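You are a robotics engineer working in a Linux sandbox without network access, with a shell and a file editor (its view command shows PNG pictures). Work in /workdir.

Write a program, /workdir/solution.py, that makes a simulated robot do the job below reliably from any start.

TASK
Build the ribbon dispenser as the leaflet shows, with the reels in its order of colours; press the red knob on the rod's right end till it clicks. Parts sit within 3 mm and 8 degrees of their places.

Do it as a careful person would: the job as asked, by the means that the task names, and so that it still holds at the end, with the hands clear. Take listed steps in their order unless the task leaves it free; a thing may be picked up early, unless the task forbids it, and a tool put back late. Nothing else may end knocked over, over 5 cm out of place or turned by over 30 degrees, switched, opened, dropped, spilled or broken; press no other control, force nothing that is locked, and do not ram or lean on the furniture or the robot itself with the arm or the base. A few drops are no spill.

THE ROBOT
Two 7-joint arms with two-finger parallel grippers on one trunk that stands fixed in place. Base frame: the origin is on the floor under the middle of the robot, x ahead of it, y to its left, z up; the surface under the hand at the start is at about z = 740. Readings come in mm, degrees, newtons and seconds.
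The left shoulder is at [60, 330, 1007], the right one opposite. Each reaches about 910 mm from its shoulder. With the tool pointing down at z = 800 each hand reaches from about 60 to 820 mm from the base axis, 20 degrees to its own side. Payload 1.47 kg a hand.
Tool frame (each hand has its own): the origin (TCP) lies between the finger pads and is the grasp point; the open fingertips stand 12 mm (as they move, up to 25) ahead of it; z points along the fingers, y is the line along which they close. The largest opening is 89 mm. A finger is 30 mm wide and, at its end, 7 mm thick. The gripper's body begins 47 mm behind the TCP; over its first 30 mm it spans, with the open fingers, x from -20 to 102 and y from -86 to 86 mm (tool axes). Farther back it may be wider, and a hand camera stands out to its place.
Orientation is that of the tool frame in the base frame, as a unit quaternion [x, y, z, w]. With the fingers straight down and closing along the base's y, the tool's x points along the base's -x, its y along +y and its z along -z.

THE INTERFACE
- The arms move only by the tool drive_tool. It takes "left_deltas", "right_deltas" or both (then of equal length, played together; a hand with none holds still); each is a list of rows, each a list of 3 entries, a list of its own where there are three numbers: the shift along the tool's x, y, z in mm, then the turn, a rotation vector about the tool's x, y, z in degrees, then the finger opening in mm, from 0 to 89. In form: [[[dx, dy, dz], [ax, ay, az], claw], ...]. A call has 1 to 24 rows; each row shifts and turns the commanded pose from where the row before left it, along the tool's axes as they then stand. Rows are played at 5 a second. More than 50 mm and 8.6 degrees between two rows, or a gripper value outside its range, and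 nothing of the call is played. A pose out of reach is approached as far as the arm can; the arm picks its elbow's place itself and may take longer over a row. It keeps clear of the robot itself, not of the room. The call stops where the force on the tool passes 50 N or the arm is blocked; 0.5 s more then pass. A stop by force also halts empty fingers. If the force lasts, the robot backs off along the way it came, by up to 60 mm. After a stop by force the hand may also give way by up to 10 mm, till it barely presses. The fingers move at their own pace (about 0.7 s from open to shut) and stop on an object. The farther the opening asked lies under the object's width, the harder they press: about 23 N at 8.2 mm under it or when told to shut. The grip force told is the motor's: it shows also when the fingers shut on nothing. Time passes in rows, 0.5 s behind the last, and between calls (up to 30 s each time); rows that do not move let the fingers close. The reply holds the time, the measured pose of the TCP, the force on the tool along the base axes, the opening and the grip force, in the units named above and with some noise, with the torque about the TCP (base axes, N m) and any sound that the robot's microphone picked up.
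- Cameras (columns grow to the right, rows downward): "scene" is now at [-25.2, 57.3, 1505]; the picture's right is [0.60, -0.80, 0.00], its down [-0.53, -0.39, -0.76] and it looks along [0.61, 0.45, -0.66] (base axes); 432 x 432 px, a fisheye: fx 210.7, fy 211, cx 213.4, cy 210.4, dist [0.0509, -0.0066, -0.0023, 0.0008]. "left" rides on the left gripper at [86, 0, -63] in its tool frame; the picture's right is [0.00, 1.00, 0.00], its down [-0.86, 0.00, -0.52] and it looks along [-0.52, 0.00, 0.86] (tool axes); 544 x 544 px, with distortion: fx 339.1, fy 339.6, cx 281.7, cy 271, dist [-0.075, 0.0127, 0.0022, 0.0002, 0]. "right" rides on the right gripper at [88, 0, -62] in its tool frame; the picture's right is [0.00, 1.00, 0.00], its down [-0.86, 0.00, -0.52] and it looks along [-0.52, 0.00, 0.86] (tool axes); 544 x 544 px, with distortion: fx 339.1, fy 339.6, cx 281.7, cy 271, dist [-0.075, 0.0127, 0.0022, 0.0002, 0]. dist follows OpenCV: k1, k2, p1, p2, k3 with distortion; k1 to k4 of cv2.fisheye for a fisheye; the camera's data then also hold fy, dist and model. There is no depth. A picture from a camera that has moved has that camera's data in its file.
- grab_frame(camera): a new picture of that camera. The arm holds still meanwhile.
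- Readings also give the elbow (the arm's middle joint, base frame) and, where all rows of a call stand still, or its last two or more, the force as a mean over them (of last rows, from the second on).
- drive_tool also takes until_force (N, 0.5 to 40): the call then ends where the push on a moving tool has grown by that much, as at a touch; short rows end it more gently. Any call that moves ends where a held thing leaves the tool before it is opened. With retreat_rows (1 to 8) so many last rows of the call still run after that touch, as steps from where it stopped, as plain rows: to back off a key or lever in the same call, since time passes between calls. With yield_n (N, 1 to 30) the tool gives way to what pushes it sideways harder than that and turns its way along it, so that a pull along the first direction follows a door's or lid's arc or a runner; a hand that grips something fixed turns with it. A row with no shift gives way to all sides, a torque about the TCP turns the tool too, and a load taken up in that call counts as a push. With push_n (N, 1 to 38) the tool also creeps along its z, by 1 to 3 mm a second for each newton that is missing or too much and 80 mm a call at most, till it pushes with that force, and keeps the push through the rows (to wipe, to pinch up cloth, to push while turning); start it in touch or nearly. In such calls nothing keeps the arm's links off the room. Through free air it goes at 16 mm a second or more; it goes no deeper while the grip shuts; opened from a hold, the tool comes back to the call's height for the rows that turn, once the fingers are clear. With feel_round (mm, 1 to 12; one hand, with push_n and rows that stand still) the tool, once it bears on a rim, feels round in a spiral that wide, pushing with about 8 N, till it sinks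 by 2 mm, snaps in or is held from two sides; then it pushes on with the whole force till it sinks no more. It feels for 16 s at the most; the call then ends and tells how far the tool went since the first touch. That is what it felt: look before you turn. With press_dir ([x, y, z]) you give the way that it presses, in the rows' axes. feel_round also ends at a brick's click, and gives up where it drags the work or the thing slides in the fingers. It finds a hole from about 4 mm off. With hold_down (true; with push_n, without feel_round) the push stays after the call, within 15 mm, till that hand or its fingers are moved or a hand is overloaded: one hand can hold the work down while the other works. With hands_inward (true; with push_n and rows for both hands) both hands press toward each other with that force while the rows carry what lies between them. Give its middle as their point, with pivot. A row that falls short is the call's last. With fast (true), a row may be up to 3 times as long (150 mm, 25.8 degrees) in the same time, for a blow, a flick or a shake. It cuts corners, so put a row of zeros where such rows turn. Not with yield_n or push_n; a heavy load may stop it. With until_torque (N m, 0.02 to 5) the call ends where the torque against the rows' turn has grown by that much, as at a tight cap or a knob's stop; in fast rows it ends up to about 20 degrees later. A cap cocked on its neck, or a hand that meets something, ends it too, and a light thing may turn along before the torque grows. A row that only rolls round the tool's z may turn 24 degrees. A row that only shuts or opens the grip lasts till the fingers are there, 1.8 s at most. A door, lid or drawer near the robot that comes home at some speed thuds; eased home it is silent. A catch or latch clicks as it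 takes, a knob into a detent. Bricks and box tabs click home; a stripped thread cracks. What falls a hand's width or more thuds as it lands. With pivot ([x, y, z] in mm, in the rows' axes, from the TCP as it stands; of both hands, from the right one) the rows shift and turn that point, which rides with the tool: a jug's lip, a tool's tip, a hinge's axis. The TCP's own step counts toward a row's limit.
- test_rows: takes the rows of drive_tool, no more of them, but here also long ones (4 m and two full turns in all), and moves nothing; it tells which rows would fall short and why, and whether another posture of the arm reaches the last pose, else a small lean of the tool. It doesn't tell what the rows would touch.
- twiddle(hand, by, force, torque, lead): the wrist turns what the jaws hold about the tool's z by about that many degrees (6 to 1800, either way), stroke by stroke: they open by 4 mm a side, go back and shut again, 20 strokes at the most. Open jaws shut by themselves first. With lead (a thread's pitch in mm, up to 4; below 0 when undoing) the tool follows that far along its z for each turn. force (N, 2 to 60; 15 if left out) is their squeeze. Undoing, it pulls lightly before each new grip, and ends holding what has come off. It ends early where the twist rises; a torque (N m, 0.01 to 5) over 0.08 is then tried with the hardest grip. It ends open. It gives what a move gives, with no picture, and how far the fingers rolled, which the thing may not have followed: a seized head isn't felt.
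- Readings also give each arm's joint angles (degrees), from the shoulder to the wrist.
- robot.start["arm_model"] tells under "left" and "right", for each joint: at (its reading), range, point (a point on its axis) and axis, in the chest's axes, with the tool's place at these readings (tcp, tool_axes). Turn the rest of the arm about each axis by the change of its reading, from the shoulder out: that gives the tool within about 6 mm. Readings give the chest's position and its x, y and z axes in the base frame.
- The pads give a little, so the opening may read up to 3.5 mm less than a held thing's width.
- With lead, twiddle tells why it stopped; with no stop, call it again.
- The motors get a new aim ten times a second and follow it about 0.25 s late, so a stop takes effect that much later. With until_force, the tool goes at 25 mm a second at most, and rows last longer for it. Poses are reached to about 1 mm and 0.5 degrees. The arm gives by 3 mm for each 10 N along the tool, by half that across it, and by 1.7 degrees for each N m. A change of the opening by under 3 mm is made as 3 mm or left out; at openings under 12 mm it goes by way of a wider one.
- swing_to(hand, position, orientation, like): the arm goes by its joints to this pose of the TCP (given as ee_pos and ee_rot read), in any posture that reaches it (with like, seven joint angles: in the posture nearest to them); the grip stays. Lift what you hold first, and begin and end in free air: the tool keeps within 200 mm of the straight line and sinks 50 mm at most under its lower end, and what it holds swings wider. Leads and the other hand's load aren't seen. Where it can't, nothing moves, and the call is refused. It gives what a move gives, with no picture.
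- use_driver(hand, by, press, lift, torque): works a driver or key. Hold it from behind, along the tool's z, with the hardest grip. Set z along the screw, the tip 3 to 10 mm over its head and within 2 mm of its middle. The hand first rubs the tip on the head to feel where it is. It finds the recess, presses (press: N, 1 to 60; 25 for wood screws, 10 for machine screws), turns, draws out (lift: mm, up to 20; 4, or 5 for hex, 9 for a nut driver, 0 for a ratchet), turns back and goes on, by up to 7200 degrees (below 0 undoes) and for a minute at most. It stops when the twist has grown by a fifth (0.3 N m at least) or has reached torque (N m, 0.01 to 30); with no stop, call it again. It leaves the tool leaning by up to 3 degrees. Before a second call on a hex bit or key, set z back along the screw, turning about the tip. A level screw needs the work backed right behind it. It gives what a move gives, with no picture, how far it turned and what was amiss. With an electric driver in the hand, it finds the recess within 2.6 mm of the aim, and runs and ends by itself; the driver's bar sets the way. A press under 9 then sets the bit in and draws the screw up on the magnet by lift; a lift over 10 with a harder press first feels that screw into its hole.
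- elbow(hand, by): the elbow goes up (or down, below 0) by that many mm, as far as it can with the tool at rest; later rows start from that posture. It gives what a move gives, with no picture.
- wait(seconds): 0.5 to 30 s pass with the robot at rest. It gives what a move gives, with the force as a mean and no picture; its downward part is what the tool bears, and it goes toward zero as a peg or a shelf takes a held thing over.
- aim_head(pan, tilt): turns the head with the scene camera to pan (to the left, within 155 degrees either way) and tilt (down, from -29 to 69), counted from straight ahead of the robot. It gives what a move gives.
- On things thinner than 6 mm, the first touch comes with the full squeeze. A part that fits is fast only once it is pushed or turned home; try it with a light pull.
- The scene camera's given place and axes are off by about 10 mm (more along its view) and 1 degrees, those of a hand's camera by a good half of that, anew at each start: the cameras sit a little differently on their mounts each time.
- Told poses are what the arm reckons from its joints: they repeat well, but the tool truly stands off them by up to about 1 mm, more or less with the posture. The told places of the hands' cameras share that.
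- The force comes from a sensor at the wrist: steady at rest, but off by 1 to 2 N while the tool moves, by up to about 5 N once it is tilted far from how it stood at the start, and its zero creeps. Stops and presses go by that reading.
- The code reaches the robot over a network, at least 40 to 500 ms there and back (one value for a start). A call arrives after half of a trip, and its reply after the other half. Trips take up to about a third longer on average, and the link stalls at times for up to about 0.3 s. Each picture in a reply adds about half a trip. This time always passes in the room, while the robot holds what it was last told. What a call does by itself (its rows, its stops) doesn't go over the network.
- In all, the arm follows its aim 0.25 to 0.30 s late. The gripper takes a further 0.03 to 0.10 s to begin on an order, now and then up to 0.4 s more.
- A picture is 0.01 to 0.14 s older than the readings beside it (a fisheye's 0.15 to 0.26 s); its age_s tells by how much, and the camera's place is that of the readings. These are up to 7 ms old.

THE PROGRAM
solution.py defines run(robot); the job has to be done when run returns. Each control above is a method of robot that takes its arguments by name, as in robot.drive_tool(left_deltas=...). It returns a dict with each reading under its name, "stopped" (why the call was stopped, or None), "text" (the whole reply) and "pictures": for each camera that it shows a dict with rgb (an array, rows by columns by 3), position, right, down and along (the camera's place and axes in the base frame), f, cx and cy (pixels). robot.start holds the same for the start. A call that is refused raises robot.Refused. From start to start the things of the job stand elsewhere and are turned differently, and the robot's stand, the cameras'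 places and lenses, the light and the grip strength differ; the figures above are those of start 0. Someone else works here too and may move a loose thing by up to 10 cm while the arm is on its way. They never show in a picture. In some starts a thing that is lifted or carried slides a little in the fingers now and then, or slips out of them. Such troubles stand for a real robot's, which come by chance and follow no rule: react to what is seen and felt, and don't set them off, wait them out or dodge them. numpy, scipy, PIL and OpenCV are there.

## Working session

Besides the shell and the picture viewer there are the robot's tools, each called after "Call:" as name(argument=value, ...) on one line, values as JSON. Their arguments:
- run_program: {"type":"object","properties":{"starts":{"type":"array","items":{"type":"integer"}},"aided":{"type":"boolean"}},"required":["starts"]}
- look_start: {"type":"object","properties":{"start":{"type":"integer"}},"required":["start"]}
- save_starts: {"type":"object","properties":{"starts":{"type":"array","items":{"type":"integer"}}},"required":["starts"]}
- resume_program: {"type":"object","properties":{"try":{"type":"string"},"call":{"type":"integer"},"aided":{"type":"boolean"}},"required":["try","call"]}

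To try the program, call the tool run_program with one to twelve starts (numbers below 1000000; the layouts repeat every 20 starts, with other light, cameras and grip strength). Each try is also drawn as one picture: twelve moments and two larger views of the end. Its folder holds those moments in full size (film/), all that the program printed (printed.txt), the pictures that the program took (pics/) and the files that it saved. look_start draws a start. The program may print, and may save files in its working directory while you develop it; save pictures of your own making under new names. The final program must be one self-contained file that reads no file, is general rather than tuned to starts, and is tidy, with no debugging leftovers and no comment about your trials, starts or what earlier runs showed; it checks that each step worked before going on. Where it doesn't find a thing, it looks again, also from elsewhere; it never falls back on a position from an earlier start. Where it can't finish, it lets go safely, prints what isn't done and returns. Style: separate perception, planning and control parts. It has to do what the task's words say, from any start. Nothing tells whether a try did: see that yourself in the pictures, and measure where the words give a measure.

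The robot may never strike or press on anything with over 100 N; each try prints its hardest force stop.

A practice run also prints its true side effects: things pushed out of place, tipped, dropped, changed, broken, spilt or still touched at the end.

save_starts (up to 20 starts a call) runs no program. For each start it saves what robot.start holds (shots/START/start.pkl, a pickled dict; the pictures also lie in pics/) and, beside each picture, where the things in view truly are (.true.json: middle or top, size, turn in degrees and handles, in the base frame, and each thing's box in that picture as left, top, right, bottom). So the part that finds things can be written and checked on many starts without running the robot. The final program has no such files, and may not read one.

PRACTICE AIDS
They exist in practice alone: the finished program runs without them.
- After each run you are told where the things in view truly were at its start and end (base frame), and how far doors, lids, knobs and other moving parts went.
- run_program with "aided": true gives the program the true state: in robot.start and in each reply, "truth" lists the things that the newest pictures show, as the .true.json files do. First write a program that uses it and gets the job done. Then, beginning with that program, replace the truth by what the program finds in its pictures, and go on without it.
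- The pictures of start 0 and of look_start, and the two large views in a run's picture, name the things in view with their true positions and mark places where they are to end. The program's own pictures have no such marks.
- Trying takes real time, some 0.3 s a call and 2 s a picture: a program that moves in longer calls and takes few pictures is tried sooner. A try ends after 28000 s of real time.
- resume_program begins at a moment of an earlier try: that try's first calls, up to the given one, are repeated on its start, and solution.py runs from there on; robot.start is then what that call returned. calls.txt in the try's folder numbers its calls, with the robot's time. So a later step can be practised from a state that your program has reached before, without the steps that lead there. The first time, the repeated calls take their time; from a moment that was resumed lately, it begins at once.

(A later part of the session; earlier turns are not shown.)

```bash
cd /workdir; cat src/f_*.py src/z_dev.py dev/sab.py dev/snap.py
```

```text
# ---------------------------------------------------------------------------
# Control: driving the arms
# ---------------------------------------------------------------------------

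class Slipped(Exception):
    """What a hand held is no longer between its fingers."""

    def __init__(self, hand):
        super().__init__(f"something slipped from the {hand} hand")
        self.hand = hand


class Arms:
    """Drives the hands by poses in the base frame, and keeps count of what they were last told."""

    def __init__(self, robot):
        self.robot, self.reading = robot, robot.start
        self.aim = {hand: self.pose(hand) for hand in HANDS}
        self.claw = {hand: self.width(hand) for hand in HANDS}
        self.holding = {}       # for each hand that holds something, how wide that is
        self.snaps = 0          # how many snaps and clicks have been heard

    def pose(self, hand):
        pose = shift(*self.reading[hand + "_ee_pos"])
        pose[:3, :3] = Rotation.from_quat(self.reading[hand + "_ee_rot"]).as_matrix()
        return pose

    def width(self, hand):
        return float(self.reading[hand + "_gripper_width"])

    def force(self, hand):
        return np.array(self.reading.get(hand + "_mean force", self.reading[hand + "_force"]), float)

    def wound(self, hand):
        """The winding of the pose aimed at, on the side of the stops where the last joint is."""
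        wound, joint = winding(hand, self.aim[hand]), self.reading[hand + "_joint angles"][6] + 180
        return wound + 360 * np.round((joint - wound) / 360)

    def rows(self, hand, leg):
        steps = [untwist(inverse(a) @ b) for a, b in zip(leg, leg[1:])]
        return {hand + "_deltas": [[step[:3].tolist(), step[3:].tolist(), float(self.claw[hand])] for step in steps]}

    def can_play(self, hand, poses):
        """Asks the robot whether the poses are in reach."""
        leg = [self.aim[hand]] + poses[::-int(np.ceil(len(poses) / 24))][::-1]
        return "fall short" not in self.robot.test_rows(**self.rows(hand, leg))["text"]

    def elbow_off(self, hand):
        """How far an elbow has strayed from the highest place that it could take."""
        return high_elbow(hand, self.aim[hand]) - self.reading[hand + "_elbow"]

    def raise_elbow(self, hand):
        if np.linalg.norm(self.elbow_off(hand)) > 70:
            self.reading = self.robot.elbow(hand=hand, by=float(np.clip(self.elbow_off(hand)[2] + 10, 10, 400)))
            self.check_holds()

    def awry(self, hand):
        """Whether an arm has got into a posture that leaves it little room: wrist turned over, or elbow down."""
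        return abs(self.reading[hand + "_joint angles"][4]) > 110 or np.linalg.norm(self.elbow_off(hand)) > 200

    def swing(self, hand, pose):
        """Goes by the joints to a pose, in the arm's usual posture, if the robot finds a way."""
        like = [-SIDE[hand] * bearing(hand, pose), 0, 0, 110, 0, 60, winding(hand, pose) - 180]
        with contextlib.suppress(self.robot.Refused):
            self.reading = self.robot.swing_to(hand=hand, position=pose[:3, 3].tolist(), like=np.array(like).tolist(),
                                               orientation=Rotation.from_matrix(pose[:3, :3]).as_quat().tolist())
            self.aim[hand] = self.pose(hand)
            self.check_holds()

    def drive(self, legs, **options):
        """One call, in which each hand that is named goes from pose to pose."""
        for hand, leg in legs.items():
            options.update(self.rows(hand, leg))
            self.aim[hand] = leg[-1]
        self.reading = self.robot.drive_tool(**options)
        heard = [line for line in self.reading["text"].lower().splitlines() if "heard" in line]
        self.snaps += any("snap" in line or "click" in line for line in heard)
        for hand in HANDS:
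            if hand not in legs and self.reading["stopped"] and apart(self.aim[hand], self.pose(hand))[0] > 1.2:
                self.aim[hand] = self.pose(hand)

    def play(self, hand, poses, **options):
        """Plays the poses as rows, and lets the readings correct the aim. Returns what was amiss, or None."""
        for first in range(0, len(poses), 24):
            leg = [self.aim[hand]] + poses[first:first + 24]
            self.drive({hand: leg}, **options)
            if self.reading["stopped"]:
                passed = [blend(a, b, share) for a, b in zip(leg, leg[1:]) for share in np.linspace(0, 1, 21)]
                self.aim[hand] = min(passed, key=lambda pose: sum(apart(pose, self.pose(hand))))
                break
        self.check_holds()
        distance, angle = apart(self.aim[hand], self.pose(hand))
        if np.linalg.norm(self.force(hand)) > 7:
            return self.reading["stopped"] or "the hand bears on something"
        if distance > 4 or angle > 2:
            self.aim[hand] = self.pose(hand)
            return self.reading["stopped"] or "the pose is out of reach"
        self.aim[hand] = blend(self.aim[hand], self.pose(hand), 0.7)
        return self.reading["stopped"]

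    def check_holds(self):
        for hand, width in self.holding.items():
            if self.width(hand) < width - 3.5:
                del self.holding[hand]
                raise Slipped(hand)

    def glide(self, hand, goals, step=25.0, **options):
        """Goes straight through the goals."""
        return self.play(hand, track(hand, self.aim[hand], self.wound(hand), goals, step), **options)

    def feel(self, hand, *goals, force=4.0, step=5.0):
        """Goes slowly through the goals, till the hand meets something."""
        return self.glide(hand, goals, step, until_force=force)

    def squeeze(self):
        """Presses the hands toward each other, ever harder till something snaps, and parts them again."""
        snaps, between = self.snaps, self.pose("left")[:3, 3] - self.pose("right")[:3, 3]
        for force in (10, 15, 20, 25, 30, 36):
            self.drive({hand: [self.aim[hand]] * 7 for hand in HANDS}, push_n=force, hands_inward=True,
                       pivot=(between / 2 @ self.pose("right")[:3, :3]).tolist())
            if self.snaps > snaps:
                break
        spans = np.r_[np.linspace(0, 0.7 * force + 8, 9), 0.7 * force + 8]
        self.drive({hand: [shift(*SIDE[hand] * span * unit(between)) @ self.aim[hand] for span in spans]
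                    for hand in HANDS})
        self.aim = {hand: self.pose(hand) for hand in HANDS}

    def trim(self, hand, goal, back, within=0.35, point=(0, 0, 0)):
        """Lines a point of the tool up with the goal, each time coming from the side that back points to."""
        for _ in range(4):
            miss = carry(goal, point) - carry(self.pose(hand), point)
            if np.linalg.norm(np.cross(miss, unit(back))) < within and apart(goal, self.pose(hand))[1] < within + 0.2:
                return
            if self.play(hand, [shift(*back) @ goal, goal], until_force=10):
                return

    def wiggle(self, hand, way, steps):
        """Moves by some steps along the way, swaying a little so that nothing that is drawn out stays jammed."""
        start = self.aim[hand]
        sway = [0.5, 0.5, -0.5, -0.5] * steps
        poses = [shift(*way * (i + 1) / steps) @ start @ shift(sway[i], sway[i]) for i in range(steps)]
        return self.play(hand, poses + [shift(*way) @ start] * 4)

    def set_claw(self, hand, opening):
        self.claw[hand] = opening
        self.holding.pop(hand, None)
        self.play(hand, [self.aim[hand]] * 3)

    def grip(self, hand, width):
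        """Shuts the fingers. Tells whether they hold something of this width."""
        self.set_claw(hand, 0)
        if -4 < self.width(hand) - width < 2.5:
            self.holding[hand] = self.width(hand)
        return hand in self.holding

    def picture(self, hand):
        return self.robot.grab_frame(camera=hand)["pictures"][hand]


# ======================= development only =======================
import pickle, time, base64, zlib, traceback, os
np.set_printoptions(precision=2, suppress=True, linewidth=200)
DEV = dict(calls=0, log=[], job=None, snaps=[], truth=None, t0=time.time())
def log(*a):
    j = DEV['job']
    DEV['log'].append('[%d %.0f] ' % (DEV['calls'], j.arms.reading['t'] if j else 0) + ' '.join(str(x) for x in a))
def state_of(job):
    S = job.scene; L = lambda l: (l.pose, l.mean, l.spread)
    par = lambda t: t.parent if t.parent in HANDS else -1 if t.parent is S.table else S.things.index(t.parent)
    return dict(things=[(t.kind, par(t), L(t.link), t.colour) for t in S.things], mounts={h: L(S.mounts[h]) for h in HANDS},
                lenses={h: S.lenses[h].error for h in HANDS}, table=L(S.table.link), leaflets=S.leaflets,
                order=[S.things.index(r) for r in job.order] if job.order else None, aim=dict(job.arms.aim), claw=dict(job.arms.claw), holding=dict(job.arms.holding),
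                extra={k: copy.deepcopy(v) for k, v in vars(job).items() if k not in ('arms', 'scene', 'planner', 'tools', 'latest', 'order')},
                reading={k: v for k, v in job.arms.reading.items() if k not in ('pictures', 'truth', 'arm_model')})
def restore(job, st):
    S = job.scene
    def setl(l, v): l.pose, l.mean, l.spread = v
    S.things = [Thing(k, None, np.eye(4), (0,) * 6) for k, *_ in st['things']]
    for t, (k, p, l, c) in zip(S.things, st['things']):
        t.parent = p if p in HANDS else S.table if p == -1 else S.things[p]; setl(t.link, l); t.colour = c
    for h in HANDS: setl(S.mounts[h], st['mounts'][h]); S.lenses[h].error = st['lenses'][h]
    setl(S.table.link, st['table']); S.leaflets = st['leaflets']
    job.order = [S.things[i] for i in st['order']] if st['order'] else None
    job.arms.aim, job.arms.claw = dict(st['aim']), dict(st['claw'])
    vars(job).update(st['extra']); job.arms.holding = dict(st.get('holding', {}))
class Rec:
    def __init__(s, robot): s.r = robot; s.start = robot.start; s.Refused = robot.Refused
    def __getattr__(s, name):
        def call(**kw):
            DEV['calls'] += 1
            out = getattr(s.r, name)(**kw)
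            if out.get('truth'): DEV['truth'] = out['truth']
            DEV['last'] = out
            return out
        return call
def _wrap(cls, name, after=None, before=None):
    f = getattr(cls, name)
    def g(self, *a, **k):
        if before: before(self, *a, **k)
        out = f(self, *a, **k)
        if after: after(self, out, *a, **k)
        return out
    setattr(cls, name, g)
KNOWN = ('t:', 'left', 'right', 'chest', 'head pan')
def _played(A, out, hand, poses, **o):
    if not poses: return
    e = untwist(inverse(poses[-1]) @ A.pose(hand)); e[:3] = A.pose(hand)[:3, 3] - poses[-1][:3, 3]
    extra = [l for l in A.reading['text'].split('\n') if not l.startswith(KNOWN) and not l.startswith('stopped')]
    log(' ', hand[0], len(poses), o or '', 'p', A.pose(hand)[:3, 3].round(1), 'e', e.round(1), 'F', A.force(hand), 'w', A.width(hand), 'STOP ' + out[:70] if out else '', *extra)
_wrap(Arms, 'play', _played)
def _driven(A, out, legs, **o):
    if len(legs) > 1: log('  both', o.get('push_n'), *[x for h in HANDS for x in (A.pose(h)[:3, 3].round(1), A.force(h))], A.reading['stopped'], 'snaps', A.snaps)
_wrap(Arms, 'drive', _driven)
_wrap(Arms, 'can_play', lambda A, out, h, p: out or log('cannot', h, p[-1][:3, 3].round(), DEV['last']['text'][:150]))
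_re = Arms.raise_elbow
def _relb(A, h):
    n, e = DEV['calls'], A.reading[h + '_elbow']; _re(A, h)
    if 0 and DEV['calls'] > n: log('  elbow', h, np.round(e), np.round(A.reading[h + '_elbow']), np.round(A.reading[h + '_joint angles']), (A.pose(h) - A.aim[h])[:3, 3].round(1))
Arms.raise_elbow = _relb
_ch = Arms.check_holds
def _chk(A):
    try: _ch(A)
    except Slipped as e:
        log('SLIPPED', e.hand, A.pose(e.hand)[:3, 3].round(), A.reading['stopped']); raise
Arms.check_holds = _chk
def _looked(job, out, *hands):
    n = DEV['calls'] - len(hands)
    for v in out: n += 1; v.n = n
    DEV['snaps'].append(dict(call=DEV['calls'], state=state_of(job), truth=DEV['truth'], views=[dict(n=v.n, hand=v.hand, pic={k: x for k, x in v.picture.items() if k != 'rgb'}, openings=v.openings, tools={h: [l.pose for l in c] for h, c in v.tools.items()}) for v in out]))
_wrap(Job, 'look', _looked)
def _ns(views): return [v.n for v in views]
def _pp(p): return '%s yaw %.1f' % (p[:3, 3].round(1), yaw_of(p))
_wrap(Scene, 'follow', lambda S, out, views, c: log('follow', _ns(views), c.kind, out, _pp(c.pose()), 'moved', c.link.strayed()[[0, 1, 5]], 'agree %.2f' % agreement(traces_of(views, [c] + S.load(c), S.things)), 'slack', *[views[0].tools[v.hand][1].strayed() for v in views]))
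_wrap(Scene, 'gauge', lambda S, out, views, p: log('gauge', _ns(views), p.kind, out, untwist(DEV['job'].hold[p.parent] @ p.link.pose), 'agree', *['%.2f' % agreement(traces_of([v], [p], S.things)) for v in views]))
_wrap(Scene, 'sees', lambda S, out, views, p: log('sees', _ns(views), p.kind, out, p.link.strayed(), 'agree %.2f' % agreement(traces_of(views, [p], S.things))))
_wrap(Scene, 'find', lambda S, out, views, k: log('find', k, out, _pp(S.the(k).pose()) if out else ''))
_wrap(Scene, 'tell_bore', lambda S, out, v, k: log('bore', v.n, k.link.pose[:3, 0].round(1)))
_wrap(Scene, 'seek', lambda S, out, views, p, *a: log('seek', _ns(views), p.kind, p.colour, out, carry(p.pose(), p.shape.middle).round(1), 'x', p.pose()[:3, 0].round(2), 'z', p.pose()[:3, 2].round(2), 'agree %.2f' % agreement(traces_of(views[:4], [p], S.things)), 'truth', *[np.round(t['centre']) for t in DEV['truth'] or [] if p.kind in t['name'].split()[-1] and np.linalg.norm(np.array(t['centre']) - carry(p.pose(), p.shape.middle)) < 25]))
_wrap(Planner, 'site', lambda P, out, *a: log('site', _pp(out)))
for _n in ('direct', 'rescue'): _wrap(Planner, _n, lambda P, out, h, p, *a, _n=_n: out[1] and log('grasp', h, p.kind, _n, 'cost %.1f' % out[0], 'tilt %.0f' % tilt(p.pose() @ out[2] @ out[3]), 'w', out[1].width, out[1].opening, 'hold', untwist(out[3] @ inverse(FINGERS_DOWN)).round()))
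_wrap(Scene, 'swung', lambda S, out, v, p: log('swung', untwist(p.link.pose @ DEV['job'].hold[p.parent]).round(1)))
_wrap(Arms, 'swing', lambda A, out, h, p: log('SWING', h, np.round(A.reading[h + '_joint angles'])))
_bld = Job.build
def _build(j):
    try: _bld(j)
    except Trouble: raise
    except Exception: print(traceback.format_exc()[-700:]); raise
Job.build = _build
_wrap(Planner, 'route', lambda P, out, h, *a: out[1] and np.isfinite(out[1]) and log('route', h, 'short', out[1]))
def _step(name):
    def before(job, *a, **k):
        log('==', name, *[x.kind for x in a if isinstance(x, Thing)], 'real %.0f cpu %.0f' % (time.time() - DEV['t0'], time.process_time()))
        DEV.setdefault('marks', {})[DEV['calls']] = (name, state_of(job))
    if hasattr(Job, name): _wrap(Job, name, before=before)
for _n in ('hand_on', 'leave', 'fetch', 'search', 'inspect', 'recover', 'set_down', 'drag'): _step(_n)
_init = Job.__init__
def _new(job, robot):
    _init(job, robot); DEV['job'] = job
    if RESUME:
        DEV['calls'], st = pickle.loads(zlib.decompress(base64.b64decode(RESUME)))
        restore(job, st); job.arms.reading = st['reading']
        for h in HANDS: job.latest[h] = View(dict(st['pics'][h], rgb=np.zeros((544, 544, 3), np.uint8)), h, job.scene.mounts[h], job.scene.lenses[h], {g: [Link()] for g in HANDS}, {})
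        job.survey = lambda: None; job.set_board = lambda *a: None
Job.__init__ = _new
_run = run
def run(robot):
    try: _run(Rec(robot))
    except Exception: print(traceback.format_exc()[-900:])
    finally:
        log('end real %.0f cpu %.0f' % (time.time() - DEV['t0'], time.process_time()))
        DEV.setdefault('marks', {})[DEV['calls']] = ('end', state_of(DEV['job']))
        open('log.txt', 'w').write('\n'.join(DEV['log']) + '\n')
        pickle.dump(dict(snaps=DEV['snaps'], marks=DEV['marks']), open('snaps.pkl', 'wb'))
        print(DEV['log'][-1])
MISHAPS = 40
SAB = dict(rng=np.random.default_rng(int(time.time() * 1000) % 2**32), left=None, part=None, done=set(), p=0.5)
def _sab_drive(s, **kw):
    j = DEV['job']; cut = False
    for h in list(j.arms.holding):
        part = j.planner.held_by(h); key = h + '_deltas'
        if part is None or key not in kw or part.kind == 'board': continue
        if part not in SAB['done']:
            SAB['done'].add(part); SAB['part'] = part
            SAB['left'] = int(SAB['rng'].uniform(16, 46)) if SAB['rng'].random() < SAB['p'] else None
        if SAB['left'] is not None and SAB['part'] is part and 'until_force' not in kw:
            rows, k = kw[key], SAB['left']
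            if k < min(len(rows), 19):
                w = min(j.arms.holding[h] + 10, 89); z = [0, 0, 0]
                kw[key] = rows[:k] + [[a, b, w] for a, b, _ in rows[k:k + 2]] + [[z, z, w], [z, z, 0], [z, z, 0]]
                SAB['left'] = None; cut = True
            else: SAB['left'] = max(k - len(rows), 0)
    out = Rec.__getattr__(s, 'drive_tool')(**kw)
    if cut:
        out = Rec.__getattr__(s, 'wait')(seconds=0.8); out['stopped'] = 'dev drop'; log('DROP', SAB['part'].kind)
    return out
Rec.drive_tool = _sab_drive
exec(open('/workdir/dev/lib.py').read())
_z=open('/workdir/src/z_dev.py').read()
exec(_z[_z.index('def restore'):_z.index('class Rec')])
class Fake:
    def __init__(s,r): s.start=r
_cache={}
def snaps(run):
    d=glob.glob(f'/workdir/runs/{run}*/snaps.pkl')[0]
    if d not in _cache: _cache[d]=pickle.load(open(d,'rb'))
    return os.path.dirname(d),_cache[d]
def picfile(d,D,n):
    ns=[v['n'] for s in D['snaps'] for v in s['views']]
    fs=sorted((f for f in glob.glob(d+'/pics/*.png') if 'scene' not in f),key=lambda f:int(os.path.basename(f).split('_')[0]))
    return fs[len(fs)-len(ns)+ns.index(n)]
def load(run,*calls):
    """Job in the state of the last of these looks, with their views."""
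    d,D=snaps(run); sn=[s for s in D['snaps'] if any(v['n'] in calls for v in s['views'])]
    st=sn[-1]['state']; J=Job(Fake(st['reading'])); restore(J,st); views=[]; made={}
    for s in sn:
        for v in s['views']:
            if v['n'] not in calls: continue
            rgb=np.array(Image.open(picfile(d,D,v['n'])).convert('RGB'))
            tools={h:made.setdefault((h,c[0].tobytes()),[Link(c[0]),Link(np.eye(4),TOOL_SLACK)]) for h,c in v['tools'].items()}
            w=View(dict(v['pic'],rgb=rgb),v['hand'],J.scene.mounts[v['hand']],J.scene.lenses[v['hand']],tools,v['openings']); w.n=v['n']; views.append(w); J.latest[w.hand]=w
    J.truth=sn[-1]['truth']
    return J,views
def show(J,views,things=None,centre=None,r=130,sc=3,cols=None,out='/workdir/pics/a.png',raw=False):
    S=J.scene; tr=traces_of(views,things or S.things,S.things); ims=[]
    for v in views:
        for t in ([[],tr] if raw else [tr]):
            im=draw(v,t,sc,rot=False)
            if centre is not None:
                c=np.clip(v.project(np.array([centre]))[0],r,544-r).astype(int); im=im[(c[1]-r)*sc:(c[1]+r)*sc,(c[0]-r)*sc:(c[0]+r)*sc]
            ims.append(im[::-1,::-1])
    tile(ims,cols or min(len(ims),2),out)
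```

```bash
cd /workdir; sed -n 1,330p src/g_*.py
```

```text
# ---------------------------------------------------------------------------
# The job
# ---------------------------------------------------------------------------

ATTEMPTS = 5
MISHAPS = 12
HOVER = 70.0                                    # how far back a hand stops to look before it grips
TOOL_SLACK = (0.5, 0.5, 0.5, 0.12, 0.12, 0.12)     # how far a tool may stand off its reading
SURVEY = [("left", (520, 230), 440, 12, 17), ("right", (520, -120), 440, -3, 17),
          ("left", (680, 260), 440, 15, 30), ("right", (680, -60), 400, 0, 30),
          ("left", (600, 520), 440, 25, 25), ("right", (450, -260), 300, -70, 15),
          ("left", (450, 330), 330, 60, 15), ("right", (450, 20), 320, -25, 15),
          ("right", (450, -200), 330, -40, 15), ("left", (480, 100), 280, 35, 25)]
PLATES = (("cheek", 5), ("cheek", 0), ("divider", 1), ("divider", 2), ("divider", 3), ("divider", 4))
ON_BOARD = {"reel": (1.5, 0.7, 0.5, 0, 2, 2), "divider": (0.5, 0.5, 0.5, 0.7, 2, 1), "cheek": (0.5, 0.5, 0.5, 0.7, 2, 1),
            "rod": (3, 0.7, 0.7, 0, 0.4, 0.4), "knob": (3, 0.7, 0.7, 0, 2, 2), "bar": (2, 0.7, 0.7, 0, 0.4, 0.4)}
# From a part's place on the board: where it waits to be gauged, from how far to the side it is watched there, the height
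# from which it is lowered, and the shifts by which it is tried till it goes in.
PLATE_APPROACH = ((0, 0, 46), 70, 12.5, ((0, 0), (0, -0.7), (0, 0.7), (0.6, 0), (-0.6, 0), (0, -1.4), (0, 1.4),
                                         (0.7, 0.7), (-0.7, -0.7), (0.7, -0.7), (-0.7, 0.7)))
APPROACH = {"cheek": PLATE_APPROACH, "divider": PLATE_APPROACH,
            "reel": ((0, 0, 51), 0, 45, ((0, 0), (1.2, 0), (-1.2, 0), (2.4, 0), (-2.4, 0))),
            "bar": ((0, -22, 45), 50, 13, ((0, 0), (0, -0.7), (0, 0.7), (0, -1.4), (0, 1.4)))}
OFFSETS = ((0, 0), (0, 0), (1.2, 0), (-1.2, 0), (0, 1.2), (0, -1.2))    # by which the rod and the knob are tried
# What it costs if this hand places a kind of part, and what handing a part on costs.
HANDEDNESS = {"cheek": {"right": 0, "left": 15}, "divider": {"right": 0, "left": 15}, "reel": {"left": 0, "right": 15},
              "rod": {"left": 0}, "knob": {"right": 0}, "bar": {"left": 0, "right": 0}}
HANDING_ON = 28
BOARD_FRONT = Box([-92, -45, BOARD_TOP], [92, 0, BOARD_TOP]).lattice(15.0)
# Shut fingers behind the rod's head and behind the knob.
BACKSTOP = holds((-ROD_HALF - FINGER_HALF, 0, 0), (14,), 0, (0,))[0][1]
PUSHER = holds((KNOB_HALF + FINGER_HALF, 0, 0), (14,), 0, (180,))[0][1]


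class Trouble(Exception):
    """Something that the robot can't put right."""


class Stuck(Trouble):
    """A hand finds no way to a pose."""

    def __init__(self, hand):
        super().__init__(f"the {hand} hand can't get to where it is needed")
        self.hand = hand


class Lost(Exception):
    """A part is not where it ought to be, or can't be got there as it is held."""

    def __init__(self, part):
        super().__init__(f"the {part.kind} is astray")
        self.part = part


class Job:
    def __init__(self, robot):
        self.arms, self.scene = Arms(robot), Scene()
        self.planner = Planner(self.scene, self.arms)
        self.tools, self.latest, self.hold = {}, {}, {}
        self.order, self.site, self.clicked, self.drags = None, None, False, 0

    @property
    def board(self):
        return self.scene.the("board")

    # Moving and looking

    def travel(self, hand, goal, opening, anyhow=False):
        """Takes a hand to the goal, if the way is clear and in reach, or by the best way. Tells whether it got there."""
        poses, short = self.planner.route(hand, goal, opening)
        if not poses or not anyhow and (short > 0 or not self.arms.can_play(hand, poses)):
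            return False
        self.arms.claw[hand] = opening
        amiss = self.arms.play(hand, poses + poses[-1:])
        if amiss:
            self.arms.glide(hand, [raised(self.arms.aim[hand], 30)])
        self.arms.raise_elbow(hand)
        return not amiss

    def get_to(self, hand, goal, opening):
        """The same, but the other hand makes room if it has to."""
        if self.travel(hand, goal, opening):
            return True
        self.retire(OTHER[hand], goal)
        return self.travel(hand, goal, opening, anyhow=True)

    def move(self, hand, goal, opening=None):
        """The same, and if need be by way of its place of rest."""
        for attempt in range(3):
            if self.get_to(hand, goal, self.arms.claw[hand] if opening is None else opening):
                return
            if attempt < 2:
                self.retire(hand)
        raise Stuck(hand)

    def retire(self, hand, *others):
        """Takes a hand out of the way of the other, and of these poses that it is to go to."""
        arms, rest = self.arms, self.planner.rest(hand, [self.arms.aim[OTHER[hand]], *others])
        arms.play(hand, self.planner.route(hand, rest, arms.claw[hand])[0])
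        arms.raise_elbow(hand)
        if arms.awry(hand):
            arms.glide(hand, [raised(arms.aim[hand], rest[2, 3] + 30 - arms.aim[hand][2, 3])])
            if arms.aim[hand][2, 3] > rest[2, 3] - 30:
                arms.swing(hand, raised(rest, 30))

    def stand(self):
        """The chains of links that lead to the tools as they now stand."""
        for hand in HANDS:
            if hand not in self.tools or sum(apart(self.tools[hand][0].pose, self.arms.pose(hand))) > 0.4:
                self.tools[hand] = [Link(self.arms.pose(hand)), Link(np.eye(4), TOOL_SLACK)]
        return dict(self.tools)

    def look(self, *hands):
        openings = {hand: self.arms.width(hand) for hand in HANDS}
        for hand in hands:
            self.latest[hand] = View(self.arms.picture(hand), hand, self.scene.mounts[hand], self.scene.lenses[hand],
                                     self.stand(), openings)
        return [self.latest[hand] for hand in hands]

    def watch(self, hand, points, yaw, pitch, distance=260):
        """Looks at the points, toward about this yaw."""
        wishes = [(abs(a) / 15 + abs(b) / 10 + c / 30, distance + c, yaw + a, pitch + b)
                  for a in range(-45, 46, 15) for b in (-20, -10, 0, 8) for c in (0, 30, 60, 100)]
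        for tool in itertools.islice(self.planner.vantages(hand, self.latest[hand], points, wishes), 15):
            if self.travel(hand, tool, OPEN):
                break
        return self.look(hand)

    def watch_board(self, hand, points, yaw, pitch):
        """The same, with the points and the yaw given in the board's frame."""
        return self.watch(hand, carry(self.board.pose(), points), yaw + yaw_of(self.board.pose()), pitch)

    def look_round(self, spot):
        """Looks at a spot on the table from four sides."""
        spot = np.r_[spot[:2], self.scene.height]
        points, views = spot + Box([-60, -60, 0], [60, 60, 0]).lattice(30.0), []
        for hand in HANDS:
            self.retire(OTHER[hand])
            for side in (130, 55):
                views += self.watch(hand, points, bearing(hand, shift(*spot)) + SIDE[hand] * side, 28, 280)
        return views

    def look_over(self, aside=(0, 0), hands=HANDS):
        """Looks over the whole table."""
        views = []
        for hand, spot, *where in SURVEY:
            if hand in hands:
                self.get_to(hand, looking_at([*np.add(spot, aside), self.scene.height], *where), OPEN)
                views += self.look(hand)
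        return views

    def survey(self):
        """Finds the cameras' places, the things, and the order of the colours; if need be from other places."""
        for aside in ((0, 0), (35, -45), (-30, 45)):
            missing = self.scene.take_stock(self.look_over(aside))
            self.order = None if missing else self.scene.read_order()
            if self.order:
                return
        raise Trouble(f"the {missing} is not to be seen" if missing else "the leaflet can't be read")

    def search(self, carrier):
        """Looks over the table for the board or a holder that is no longer where it was."""
        spot, views = carrier.pose()[:3, 3], []
        free = [hand for hand in HANDS if not self.planner.held_by(hand)]
        hand = max(free, key=lambda hand: SIDE[hand] * spot[1])
        self.retire(OTHER[hand])
        for side in (0, 70, -70, None):
            if side is None:
                views += self.look_over(hands=free)
            else:
                toward = bearing(hand, shift(*spot)) + SIDE[hand] * 25
                self.get_to(hand, looking_at(spot + [0, side, 0], 380, toward, 18), OPEN)
                views += self.look(hand)
            if self.scene.find(views, carrier.kind):
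                if self.scene.follow(self.scene.best_views(views, carrier, 3), carrier):
                    return
        raise Trouble(f"the {carrier.kind} is not to be seen")

    def recover(self, part):
        """Finds a thing that has fallen or is not where it was thought to be. If it is still held, it is set down."""
        scene = self.scene
        if part.parent in HANDS:
            self.set_down(part.parent)
        spot = carry(part.pose(), part.shape.middle)
        part.put(scene.table, shift(*spot[:2]) @ turn(z=yaw_of(part.pose())), ON_TABLE)
        if part is self.board:
            return self.search(part)
        for attempt in range(4):
            views = self.look_round(spot)
            self.check_carriers(views, spot)
            if scene.seek(views, part, spot, 60):
                return
            if attempt % 2 == 0:
                scene.seek(views + self.look_over((30 * attempt, 0)), part, spot, 220)
            spot = carry(part.pose(), part.shape.middle)
        raise Trouble(f"the {part.kind} is not to be seen")

    def check_carriers(self, views, spot):
        """Makes sure of where the board and the holders near a spot stand."""
        for carrier in self.scene.all_of("board", *SEATS):
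            near = carrier.shape.hull.at(carrier.pose()).gap(np.r_[spot[:2], self.scene.height]) < 50
            if near and not self.scene.follow(self.scene.best_views(views, carrier, 2), carrier):
                self.search(carrier)

    # Taking and putting

    def take(self, hand, part, choose):
        """Grips a thing and lifts it. choose gives the grip, the turn of the thing and the hold on it."""
        arms = self.arms
        for attempt in range(ATTEMPTS):
            grip, way, hold = choose()
            if grip is None:
                raise Trouble(f"the {part.kind} lies where it can't be gripped")
            tool = part.pose() @ way @ hold
            if self.reach(hand, part, way @ hold, grip.opening, wary=attempt % 2 == 0):
                start, unladen = arms.aim[hand], arms.force(hand)[2]
                if arms.grip(hand, grip.width):
                    seat = part.parent, part.link.pose, part.link.spread
                    part.put(hand, inverse(hold), grip.play)
                    self.hold[hand] = hold
                    if self.draw_out(hand, unladen - grip.weight):
                        if part is not self.board:
                            arms.glide(hand, [raised(arms.aim[hand], 16)], step=8)
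                        self.planner.balked.clear()
                        return grip
                    arms.glide(hand, [start], step=3)
                    part.put(*seat)
                arms.set_claw(hand, grip.opening)
                arms.glide(hand, [backed(arms.aim[hand], 50)])
            if attempt or part.parent is self.scene.table:
                self.planner.balked.append(tool)
        raise Lost(part)

    def reach(self, hand, part, hold, opening, wary):
        """Brings the open fingers to a hold on a thing, looking on the way whether it stays. Tells whether it got
        there. If it is not wary, it goes on also where the fingers keep it from seeing the thing."""
        arms, scene = self.arms, self.scene
        carrier = part if part is self.board else part.parent
        seated = carrier in scene.things
        tool = part.pose(self.stand()) @ hold
        try:
            self.move(hand, backed(tool, HOVER), OPEN)
        except Stuck:
            return False
        for back, leeway in ((self.planner.standoff(part, hold, opening), 12), (3, 5), (0, 3)):
            views, planned, first = self.look(*(HANDS if part.in_hand() else [hand])), tool, back > 3
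            if seated and not scene.follow(views, carrier) and first:
                self.search(carrier)
                return False
            if part.in_hand() and first:
                scene.swung(views, part)
            if scene.sees(views, part):
                if part.kind == "knob" and first:
                    scene.tell_bore(self.latest[hand], part)
                tool = part.pose(self.stand()) @ hold
            elif first and not part.in_hand():
                raise Lost(part)
            elif first or wary:
                break
            if np.dot(apart(tool, planned), (1, 0.4)) > leeway:
                break
            arms.claw[hand] = opening
            if back:
                blocked = arms.feel(hand, backed(tool, back), step=10)
            else:
                arms.trim(hand, tool, -3 * tool[:3, 2], within=0.5)
                blocked = arms.feel(hand, tool)
                if not blocked:
                    return True
            if blocked:
                break
        arms.glide(hand, [backed(planned, HOVER)])
        return False

    def hand_on(self, giver, opening, part, handovers):
        """Passes a part to the other hand, which takes it as it is needed for its place."""
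        arms, taker, grip = self.arms, OTHER[giver], GRIPS[part.kind]
        for attempt, rank in enumerate((0, 0, 1, 2, 3, 4)):
            meetings = self.planner.meetings(giver, opening, part, handovers)
            if len(meetings) <= rank:
                break
            tool, way, hold = meetings[rank]
            self.retire(taker)
            if not (self.get_to(giver, tool, 0)
                    and self.travel(taker, backed(tool @ part.link.pose @ way @ hold, HOVER), OPEN)
                    and self.reach(taker, part, way @ hold, grip.opening, wary=attempt < 2)):
                continue
            if arms.grip(taker, grip.width):
                part.put(taker, inverse(hold), grip.play)
                self.hold[taker] = hold
                arms.set_claw(giver, opening)
                arms.glide(giver, [backed(arms.aim[giver], 60)], step=12)
                return self.retire(giver)
            arms.set_claw(taker, grip.opening)
            arms.glide(taker, [backed(arms.aim[taker], HOVER)])
        raise Lost(part)

    def drag(self, part):
        """Draws a part that lies too near to something into the open."""
        arms, (hand, start, end) = self.arms, self.planner.drag(part)
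        self.move(hand, raised(start, 20), 0)
        arms.feel(hand, raised(start, -20), force=2.5, step=4)
        move = shift(*(end - start)[:3, 3])
        arms.glide(hand, [arms.aim[hand], move @ arms.aim[hand]], step=4, push_n=4)
        arms.glide(hand, [raised(arms.aim[hand], 40)], step=10)
        part.put(part.parent, move @ part.link.pose, LOOSE)
        self.drags += 1

    def draw_out(self, hand, least_force):
        """Lifts a gripped thing. Stops and says so if it is too heavy, because its holder comes along."""
        for rise in (8, 14):
            self.arms.wiggle(hand, rise * UP, 6)
            if self.arms.force(hand)[2] < least_force - 0.45:
                return False
        return True

    def let_go(self, hand, part, parent, pose, spread):
        self.arms.set_claw(hand, GRIPS[part.kind].release)
        part.put(parent, pose, spread)
        self.arms.glide(hand, [backed(self.arms.aim[hand], 50)], step=12)

    def set_down(self, hand):
        """Lays what a hand still holds on bare table, and lifts the hand from where the thing has left it."""
        arms, part = self.arms, self.planner.held_by(hand)
        if arms.holding.pop(hand, None):
            self.retire(OTHER[hand])
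            self.get_to(hand, raised(self.planner.clear_spot(hand), 30), 0)
            arms.feel(hand, raised(arms.aim[hand], self.scene.height + 10 - arms.aim[hand][2, 3]), force=3, step=4)
```

```bash
cd /workdir; sed -n 331,700p src/g_*.py
```

```text
            arms.set_claw(hand, min(arms.width(hand) + 12, OPEN))
        part.put(self.scene.table, inverse(self.scene.table.pose()) @ part.pose(self.stand()), LOOSE)
        arms.glide(hand, [backed(arms.aim[hand], 50)], step=12)

    def gauge(self, hand, part, points, yaw):
        """Measures board and held part with both cameras, the free one looking from about this side. Returns what turns
        a wished pose of the part on the board into the tool's pose, or None if they were not both seen."""
        views = self.watch_board(OTHER[hand], points, yaw, 55) + self.look(hand)
        if not self.scene.follow(views, self.board):
            self.search(self.board)
            return None
        if not self.scene.gauge(views, part):
            return None
        self.scene.settle(views, [self.board, part] + self.scene.load(self.board), ((2, 2),))
        tools = views[0].tools
        tail = inverse(part.pose(tools)) @ tools[hand][0].pose
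        return lambda pose: self.board.pose() @ pose @ tail

    def bring(self, hand, part, waiting, points, yaw):
        """Holds a part at a pose on the board and gauges it there, with these points of the board in view."""
        for aside in (0, 0, -25, 25, 0):
            tool = self.board.pose() @ waiting @ inverse(part.link.pose)
            if apart(tool, self.arms.aim[hand])[0] > 15:
                self.move(hand, raised(tool, 18))
            self.arms.feel(hand, tool)
            tool_for = self.gauge(hand, part, points, yaw + aside)
            if tool_for and apart(tool_for(waiting), self.arms.aim[hand])[0] < 15:
                return tool_for
        raise Lost(part)

    def confirm(self, hand, part):
        """Makes sure that a part is seen where it was put."""
        views, place = self.look(hand), part.link.mean
        for yaw in (70, 110, None):
            if not self.scene.follow(views, self.board):
                self.search(self.board)
            elif self.scene.sees(views, part) and self.in_place(part, place):
                return
            if yaw:
                self.retire(OTHER[hand])
                views = self.watch_board(hand, carry(place, part.shape.core), yaw, 35)
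        raise Lost(part)

    def in_place(self, part, place):
        """Whether a part is within 3 mm and 8 degrees of a place. Along the rod, the plates keep a reel near enough;
        and till the click, rod and knob may stand out a little."""
        along = 5 if part.kind == "reel" else 14 if part.kind in ("rod", "knob") and not self.clicked else 3
        for way in GRIPS[part.kind].ways:
            miss = untwist(inverse(self.board.pose() @ place @ way) @ part.pose())
            if np.linalg.norm(miss[:3] / [along, 3, 3]) < 1 and np.linalg.norm(miss[3:]) < 8:
                return True
        return False

    def done(self, part, place):
        """Whether a part is on the board at this place. One that has fallen into it counts."""
        if part.parent is self.scene.table and self.in_place(part, place):
            part.put(self.board, inverse(self.board.pose()) @ part.pose(), ON_BOARD[part.kind])
        return part.parent is self.board and apart(part.link.pose, place)[0] < PITCH / 2

    def board_stays(self, hand, before):
        """Tells from a new picture whether the board still stands where it did."""
        return self.scene.follow(self.look(hand), self.board) and apart(before, self.board.pose())[0] < 3.5

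    def set_board(self):
        """Turns the board's front to the robot, at a site that leaves room for both hands."""
        board, grip, planner = self.board, GRIPS["board"], self.planner
        if self.site is not None and sum(apart(self.site, board.pose())) < 20:
            return
        site = self.site = planner.site()
        if sum(apart(site, board.pose())) < 1:
            return
        body, boxes = hand_skin(grip.opening), planner.fixtures([board])
        hand, hold = min(((hand, hold) for hand in HANDS for _, hold in grip.holds), key=lambda option: sum(
            planner.best_way(option[0], pose, grip.ways, option[1], body, boxes)[0] for pose in (board.pose(), site)))
        self.take(hand, board, lambda: (grip, np.eye(4), hold))
        self.move(hand, raised(site, 20) @ hold)
        self.arms.feel(hand, raised(site, -4) @ hold, force=4, step=4)
        self.let_go(hand, board, self.scene.table, inverse(self.scene.table.pose()) @ site, ON_TABLE)
        self.move(hand, backed(site @ hold, HOVER + 30), OPEN)
        if not self.scene.follow(self.look(hand), board):
            self.search(board)

    def fetch(self, part, place):
        """Gets a part into a hand, by way of the other if need be. Returns the hand, and the place as it suits that."""
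        planner, hands = self.planner, HANDEDNESS[part.kind]
        for hand in filter(self.arms.awry, HANDS):
            self.retire(hand)
        if part.parent.kind in SEATS:
            self.scene.reseat(part.parent)

        @functools.cache
        def handovers(taker):
            return planner.handovers(taker, part, place) if taker in hands and part.kind != "knob" else []

        def grasp(hand, direct, bound=HOPELESS):
            if direct:
                return planner.direct(hand, part, place, bound)
            return planner.rescue(hand, part, handovers(OTHER[hand]), bound)

        plans = sorted([(price, hand, True) for hand, price in hands.items()]
                       + [(HANDING_ON + hands.get(OTHER[hand], 40) / 5, hand, False) for hand in HANDS])
        least, (extra, hand, direct) = HOPELESS, plans[0]
        for price, *how in plans:
            if price < least:
                cost, grip, _, _ = grasp(*how, least - price)
                if grip:
                    least, extra, (hand, direct) = price + cost, price, how
        if least - extra > CRAMPED and part.parent is self.scene.table and self.drags < 3:
            self.drag(part)
            raise Lost(part)
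        self.drags = 0
        grip = self.take(hand, part, lambda: grasp(hand, direct)[1:])
        if not direct:
            self.hand_on(hand, grip.release, part, handovers(OTHER[hand]))
            hand = OTHER[hand]
        return hand, place @ planner.place_way(hand, part, place, self.hold[hand])[1]

    def lower_in(self, part, place):
        """Takes a part and lowers it into its place on the board."""
        waiting, side, gate, offsets = APPROACH[part.kind]
        hand, place = self.fetch(part, place)
        waiting = shift(*waiting) @ place
        points = np.vstack([carry(waiting, part.shape.core[:60]), carry(place, part.shape.core[:20])])
        for _ in range(ATTEMPTS):
            tool_for, before = self.bring(hand, part, waiting, points, 90 + side * SIDE[hand]), self.board.pose()
            tools = [tool_for(shift(x + self.leaning(part, place), y) @ place) for x, y in offsets]
            self.arms.feel(hand, tool_for(waiting))
            if self.peck(hand, tools, gate) and self.board_stays(OTHER[hand], before):
                self.let_go(hand, part, self.board, place, ON_BOARD[part.kind])
                return self.confirm(OTHER[hand], part)
            self.arms.glide(hand, [raised(self.arms.aim[hand], gate), raised(tool_for(waiting), 20)], step=8)
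        raise Lost(part)

    def peck(self, hand, tools, gate):
        """Comes gently down to each of these poses in turn, from the gate's height. Tells whether one was reached."""
        for tool in tools:
            self.arms.feel(hand, raised(tool, gate), raised(tool, -3), step=3.5)
            short = self.arms.pose(hand)[2, 3] - tool[2, 3]
            if short < 2 or short > gate:
                return short < 2
        return False

    def leaning(self, part, place):
        """How far along the board the tops of the plates on both sides of a reel's place lean."""
        tops = [carry(plate.link.pose, [0, 0, 50])[0] - place[0, 3] for plate in self.scene.load(self.board)
                if plate.kind in ("cheek", "divider") and abs(plate.link.pose[0, 3] - place[0, 3]) < PITCH]
        return np.clip(np.mean(tops), -1.2, 1.2) if part.kind == "reel" else 0.0

    # The steps of the leaflet

    def set_plates(self):
        """Sets the cheeks, then the dividers. While the board's middle is free, it can be put back if it was moved."""
        for kind, slot in PLATES:
            if not any(self.done(part, SLOTS[slot]) for part in self.scene.all_of(kind)):
                if len(self.scene.load(self.board)) < 3:
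                    self.set_board()
                spare = [part for part in self.scene.all_of(kind) if part.parent is not self.board]
                self.lower_in(min(spare, key=lambda part: (part.parent is not self.scene.table, part.pose()[0, 3])),
                              SLOTS[slot])

    def set_reels(self):
        for reel, bay in zip(self.order, BAYS):
            if not self.done(reel, bay):
                self.lower_in(reel, bay)

    def thread_rod(self):
        """Pushes the rod in from the left while the other hand watches that the board stays."""
        arms, rod = self.arms, self.scene.the("rod")
        if self.done(rod, ROD_PLACE):
            return
        self.inspect()
        place, shaft = self.fetch(rod, ROD_PLACE)[1], ROD_HALF - ROD_NECK
        waiting = shift(-shaft - 12) @ place
        points = carry(waiting, np.linspace(0, 100, 30)[:, None] * [1, 0, 0] + [0, 0, 5])
        for y, z in OFFSETS:
            tool_for, target = self.bring("left", rod, waiting, points, 90), shift(0, y, z) @ place
            tip, along = carry(rod.link.pose, [ROD_HALF, 0, 0]), self.board.pose()[:3, 0]
            arms.trim("left", tool_for(shift(-shaft - 3) @ target), -3 * along, 0.5, tip)
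            self.watch_board("right", BOARD_FRONT, 90, 50)
            if self.push_rod([tool_for(shift(-out) @ target) for out in (163, 132, 101, 70, 39, 8, 0)]):
                out = (tool_for(target) - arms.pose("left"))[:3, 3] @ along
                self.let_go("left", rod, self.board, shift(-out) @ place, ON_BOARD["rod"])
                return self.confirm("right", rod)
            arms.glide("left", [tool_for(waiting)], step=8)
        raise Lost(rod)

    def push_rod(self, strokes):
        """Goes from pose to pose, each a plate farther. Tells whether the rod went in and not the board along."""
        self.scene.follow(self.look("right"), self.board)
        start = self.board.pose()
        for tool in strokes[:-1]:
            self.arms.feel("left", tool, step=6)
            if not self.board_stays("right", start) or apart(tool, self.arms.pose("left"))[0] > 3:
                return False
        for _ in range(3):
            self.arms.feel("left", strokes[-1], force=3, step=3)
            if apart(strokes[-1], self.arms.pose("left"))[0] < 2.5:
                break
        return True

    def set_knob(self):
        """Slides the knob over the rod's tip, while the other hand's shut fingers back the rod's head."""
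        arms, rod, knob = self.arms, self.scene.the("rod"), self.scene.the("knob")
        if self.done(knob, KNOB_PLACE):
            return
        place = self.fetch(knob, KNOB_PLACE)[1]
        waiting = shift(50, 0, 10) @ place
        points = carry(waiting, circle(-KNOB_HALF - 1, 8)[::4])
        for y, z in OFFSETS:
            tool_for = self.bring("right", knob, waiting, points, 30)
            tip = carry(rod.link.pose, [ROD_HALF, 0, 0])
            target = shift(0, y + tip[1] - place[1, 3], z + tip[2] - place[2, 3]) @ place
            arms.feel("right", tool_for(shift(24) @ target))
            self.close_in("left", ROD_PLACE @ BACKSTOP)
            arms.trim("right", tool_for(shift(18) @ target), 3 * self.board.pose()[:3, 0], 0.6)
            arms.feel("right", tool_for(shift(2.5) @ target), force=6, step=2)
            if apart(tool_for(target), arms.pose("right"))[0] < 6:
                arms.set_claw("right", GRIPS["knob"].release)
                knob.put(self.board, shift(2) @ place, ON_BOARD["knob"])
                arms.glide("right", [tool_for(shift(32) @ place)], step=10)
                return
            arms.glide("right", [tool_for(shift(30) @ target)], step=5)
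            self.draw_back("left")
        raise Lost(knob)

    def close_in(self, hand, pose):
        """Brings the shut fingers from outside to a pose at the board's end."""
        tool, outside = (self.board.pose() @ shift(-SIDE[hand] * out) @ pose for out in (0, 12))
        if sum(apart(outside, self.arms.aim[hand])) > 30:
            self.move(hand, raised(outside, 45), 0)
        self.arms.set_claw(hand, 0)
        self.arms.feel(hand, outside, tool, force=6, step=4)

    def draw_back(self, hand):
        outside = shift(*-SIDE[hand] * 10 * self.board.pose()[:3, 0]) @ self.arms.aim[hand]
        self.arms.glide(hand, [outside, raised(outside, 50)], step=12)

    def press_knob(self):
        """Presses the knob home between the shut fingers of both hands, till it clicks."""
        knob = self.scene.the("knob")
        for _ in range(3):
            if self.clicked:
                return
            snaps = self.arms.snaps
            self.close_in("left", ROD_PLACE @ BACKSTOP)
            self.close_in("right", shift(2) @ KNOB_PLACE @ PUSHER)
            self.arms.squeeze()
            self.clicked = self.arms.snaps > snaps
            for hand in HANDS:
                self.draw_back(hand)
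            knob.put(self.board, KNOB_PLACE, ON_BOARD["knob"])
            self.watch_board("right", carry(KNOB_PLACE, knob.shape.core), 110, 35)
            self.confirm("right", knob)
        if not self.clicked:
            raise Trouble("the knob does not click")

    def set_bar(self):
        if not self.done(self.scene.the("bar"), BAR_PLACE):
            self.lower_in(self.scene.the("bar"), BAR_PLACE)

    def inspect(self):
        """Looks at the dispenser from both sides, and makes sure that each part is in its place."""
        scene, views, parts = self.scene, [], self.scene.load(self.board)
        for hand in HANDS:
            self.retire(OTHER[hand])
            views += self.watch_board(hand, BOARD_FRONT + 30 * UP, 90 + SIDE[hand] * 35, 40)
        if not scene.follow(views, self.board):
            self.search(self.board)
        for part in parts:
            place = min(ALL_PLACES[part.kind], key=lambda place: apart(place, part.link.pose)[0])
            if not self.in_place(part, place) or part.colour and not scene.has_its_colour(views, part):
                if self.clicked and part.kind != "bar":
                    raise Trouble(f"a {part.kind} is not in its place")
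                raise Lost(part)

    # The whole

    def build(self):
        """Goes through the steps. After a mishap the lost thing is sought, and what is still to do is taken up again."""
        self.survey()
        lost = None
        for _ in range(MISHAPS):
            try:
                if lost:
                    self.recover(lost)
                for step in (self.set_plates, self.set_reels, self.thread_rod, self.set_knob, self.press_knob,
                             self.set_bar, self.inspect):
                    step()
                return
            except (Slipped, Stuck) as mishap:
                lost, reason = self.planner.held_by(mishap.hand) or self.planner.held_by(OTHER[mishap.hand]), mishap
            except Lost as mishap:
                lost, reason = mishap.part, mishap
        raise Trouble(f"too much has gone wrong, and now {reason}")

    def leave(self):
        """Sets down what the hands still hold, and takes them out of the way."""
        for hand in HANDS:
            if self.planner.held_by(hand):
                with contextlib.suppress(Slipped):
                    self.set_down(hand)
        for hand in HANDS:
            self.retire(hand)

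    def undone(self):
        """Words for what is not yet on the board."""
        if not self.order:
            return ["everything"]
        wanted = {kind: len(places) for kind, places in ALL_PLACES.items()}
        for part in self.scene.load(self.board):
            wanted[part.kind] -= 1
        return [f"{count} x {kind}" for kind, count in wanted.items() if count] + ["the knob's click"] * (not self.clicked)


def run(robot):
    job = Job(robot)
    try:
        job.build()
    except Exception as trouble:
        print(f"Stopped: {trouble}. Not done: {', '.join(job.undone()) or 'nothing else'}.")
    job.leave()
```

```bash
cd /workdir; cat dev/lib.py; cat dev/build.py; cat dev/t10.py; ls dev; ls runs | tail -20
```

```text
import sys,pickle,glob,time,os
for _f in sorted(glob.glob('/workdir/src/[a-y]_*.py')): exec(compile(open(_f).read(),_f,'exec'))
from PIL import Image
np.set_printoptions(precision=2,suppress=True,linewidth=200)
def toolpose(r,h):
    T=shift(*r[h+'_ee_pos']); T[:3,:3]=Rotation.from_quat(r[h+'_ee_rot']).as_matrix(); return T
def draw(v,traces,sc=2,rot=True):
    im=cv2.resize(v.rgb,None,fx=sc,fy=sc,interpolation=cv2.INTER_CUBIC)
    for t in traces:
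        if t.view is v and len(t.points)>2:
            off,w=t.measure(2.5); _,uv,_=t.project()
            for p,o,c in zip(uv,off,w):
                cv2.circle(im,tuple(np.round((p+.5)*sc-.5).astype(int).tolist()),1 if sc>1.5 else 0,(0,255,0) if abs(o)<.8 and c>.3 else (255,0,255) if c>.3 else (0,160,255),-1)
    return np.ascontiguousarray(im[::-1,::-1]) if rot else im
def tile(ims,cols,out='/workdir/pics/a.png'):
    h=max(i.shape[0] for i in ims); w=max(i.shape[1] for i in ims); W=np.zeros((h*((len(ims)+cols-1)//cols),w*cols,3),np.uint8)
    for k,i in enumerate(ims): W[k//cols*h:k//cols*h+i.shape[0],k%cols*w:k%cols*w+i.shape[1]]=i
    Image.fromarray(W).save(out)
def truth_of(s):
    T={}
    for f in sorted(glob.glob(f'/workdir/data/s{s}/[lr]?.pkl')):
        for t in pickle.load(open(f,'rb'))['truth']: T[(t['name'],round(t['centre'][0]),round(t['centre'][1]))]=t
    return list(T.values())
"""build.py [final] | [RUN CALL] [extra.py]"""
import sys,glob,pickle,zlib,base64
a=sys.argv[1:]
src=''.join(open(f).read() for f in sorted(glob.glob('/workdir/src/[a-y]_*.py')))
if a[:1]!=['final']:
    extra=open(a.pop()).read() if a and a[-1].endswith('.py') else ''
    res=None
    if a:
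        d=pickle.load(open(glob.glob(f'/workdir/runs/{a[0]}*/snaps.pkl')[0],'rb')); st=d['marks'][int(a[1])][1]
        st['pics']={v['hand']:v['pic'] for s in d['snaps'] for v in s['views']}
        res=base64.b64encode(zlib.compress(pickle.dumps((int(a[1]),st)))).decode()
    src+='\nRESUME=%r\n'%res+open('/workdir/src/z_dev.py').read()+'\n'+extra
open('/workdir/solution.py','w').write(src)
compile(src,'s','exec')
exec(open('/workdir/dev/snap.py').read())
def plan(J,part,place):
    P=J.planner; hands=HANDEDNESS[part.kind]; t0=time.time()
    plans = [(price, hand, place) for hand, price in hands.items()]
    plans += [(HANDING_ON + hands.get(OTHER[hand], 40) / 5, hand, None) for hand in HANDS]
    least=HOPELESS; best=None
    for price,h,g in sorted(plans,key=lambda p:p[0]):
        c,grip,way,hold=P.grasp(h,part,g,least-price)
        if grip: least=price+c; best=(h,g,c,grip,way,hold)
    if not best: return 'NONE t%.0f'%(time.time()-t0),None
    h,g,c,grip,way,hold=best; tool=part.pose()@way@hold
    gap=P.gaps(h,tool,hand_skin(grip.opening,grip.width),P.fixtures([part])).min()
    s='%s %s c%.0f w%.0f/%.0f tilt%.0f gap%.1f t%.0f'%(h,'direct' if g is not None else 'rescue',c,grip.width,grip.opening,tilt(tool),gap,time.time()-t0)
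    if g is None and OTHER[h] in hands:
        keep=part.parent,part.link; part.put(h,inverse(hold),LOOSE); J.arms.reading[h+'_gripper_width']=grip.width
        s+=' meetings %d'%len(P.meetings(h,grip.release,part,place)); part.parent,part.link=keep
    return s,best
if __name__=='__main__' and sys.argv[0].endswith('t10.py'):
  for run,n,place in (('019_start35',210,SLOTS[3]),('019_start39',112,SLOTS[0]),('019_start37',299,SLOTS[3]),('019_start40',817,BAR_PLACE),('019_start38',None,SLOTS[0])):
    d,D=snaps(run); k=min(c for c in D['marks'] if D['marks'][c][0] in('fetch','leave') and c>=(n or 95)-5); st=D['marks'][k][1]
    J=Job(Fake(st['reading'])); restore(J,st); part=[t for t in J.scene.things if t.parent is J.scene.table and t.kind in IN_SEAT][0]
    print(run,part.kind,plan(J,part,place)[0],flush=True)
ba.py
base.py
build.py
cal1_0.pkl
cal1_1.pkl
cal2_1.pkl
cal_left.pkl
cal_right.pkl
cam.py
ctl0.py
e1.py
e2.py
e3.py
e4.py
e5.py
e6.py
e7.py
ed.py
ends.py
fit0.py
fit1.py
fit2.py
fit3.py
fitcore.py
lg.sh
lib.py
margins.py
mont.py
q.py
sab.py
slides.py
snap.py
t1.py
t10.py
t11.py
t12.py
t2.py
t3.py
t4.py
t5.py
t6.py
t7.py
t8.py
t9.py
019_start37
019_start38
019_start39
019_start40
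020_start41
020_start42
020_start43
020_start44
020_start45
020_start46
020_start47
020_start48
020_start49
020_start50
020_start51
020_start52
021_start48
022_start48
023_start48
024_start48
```

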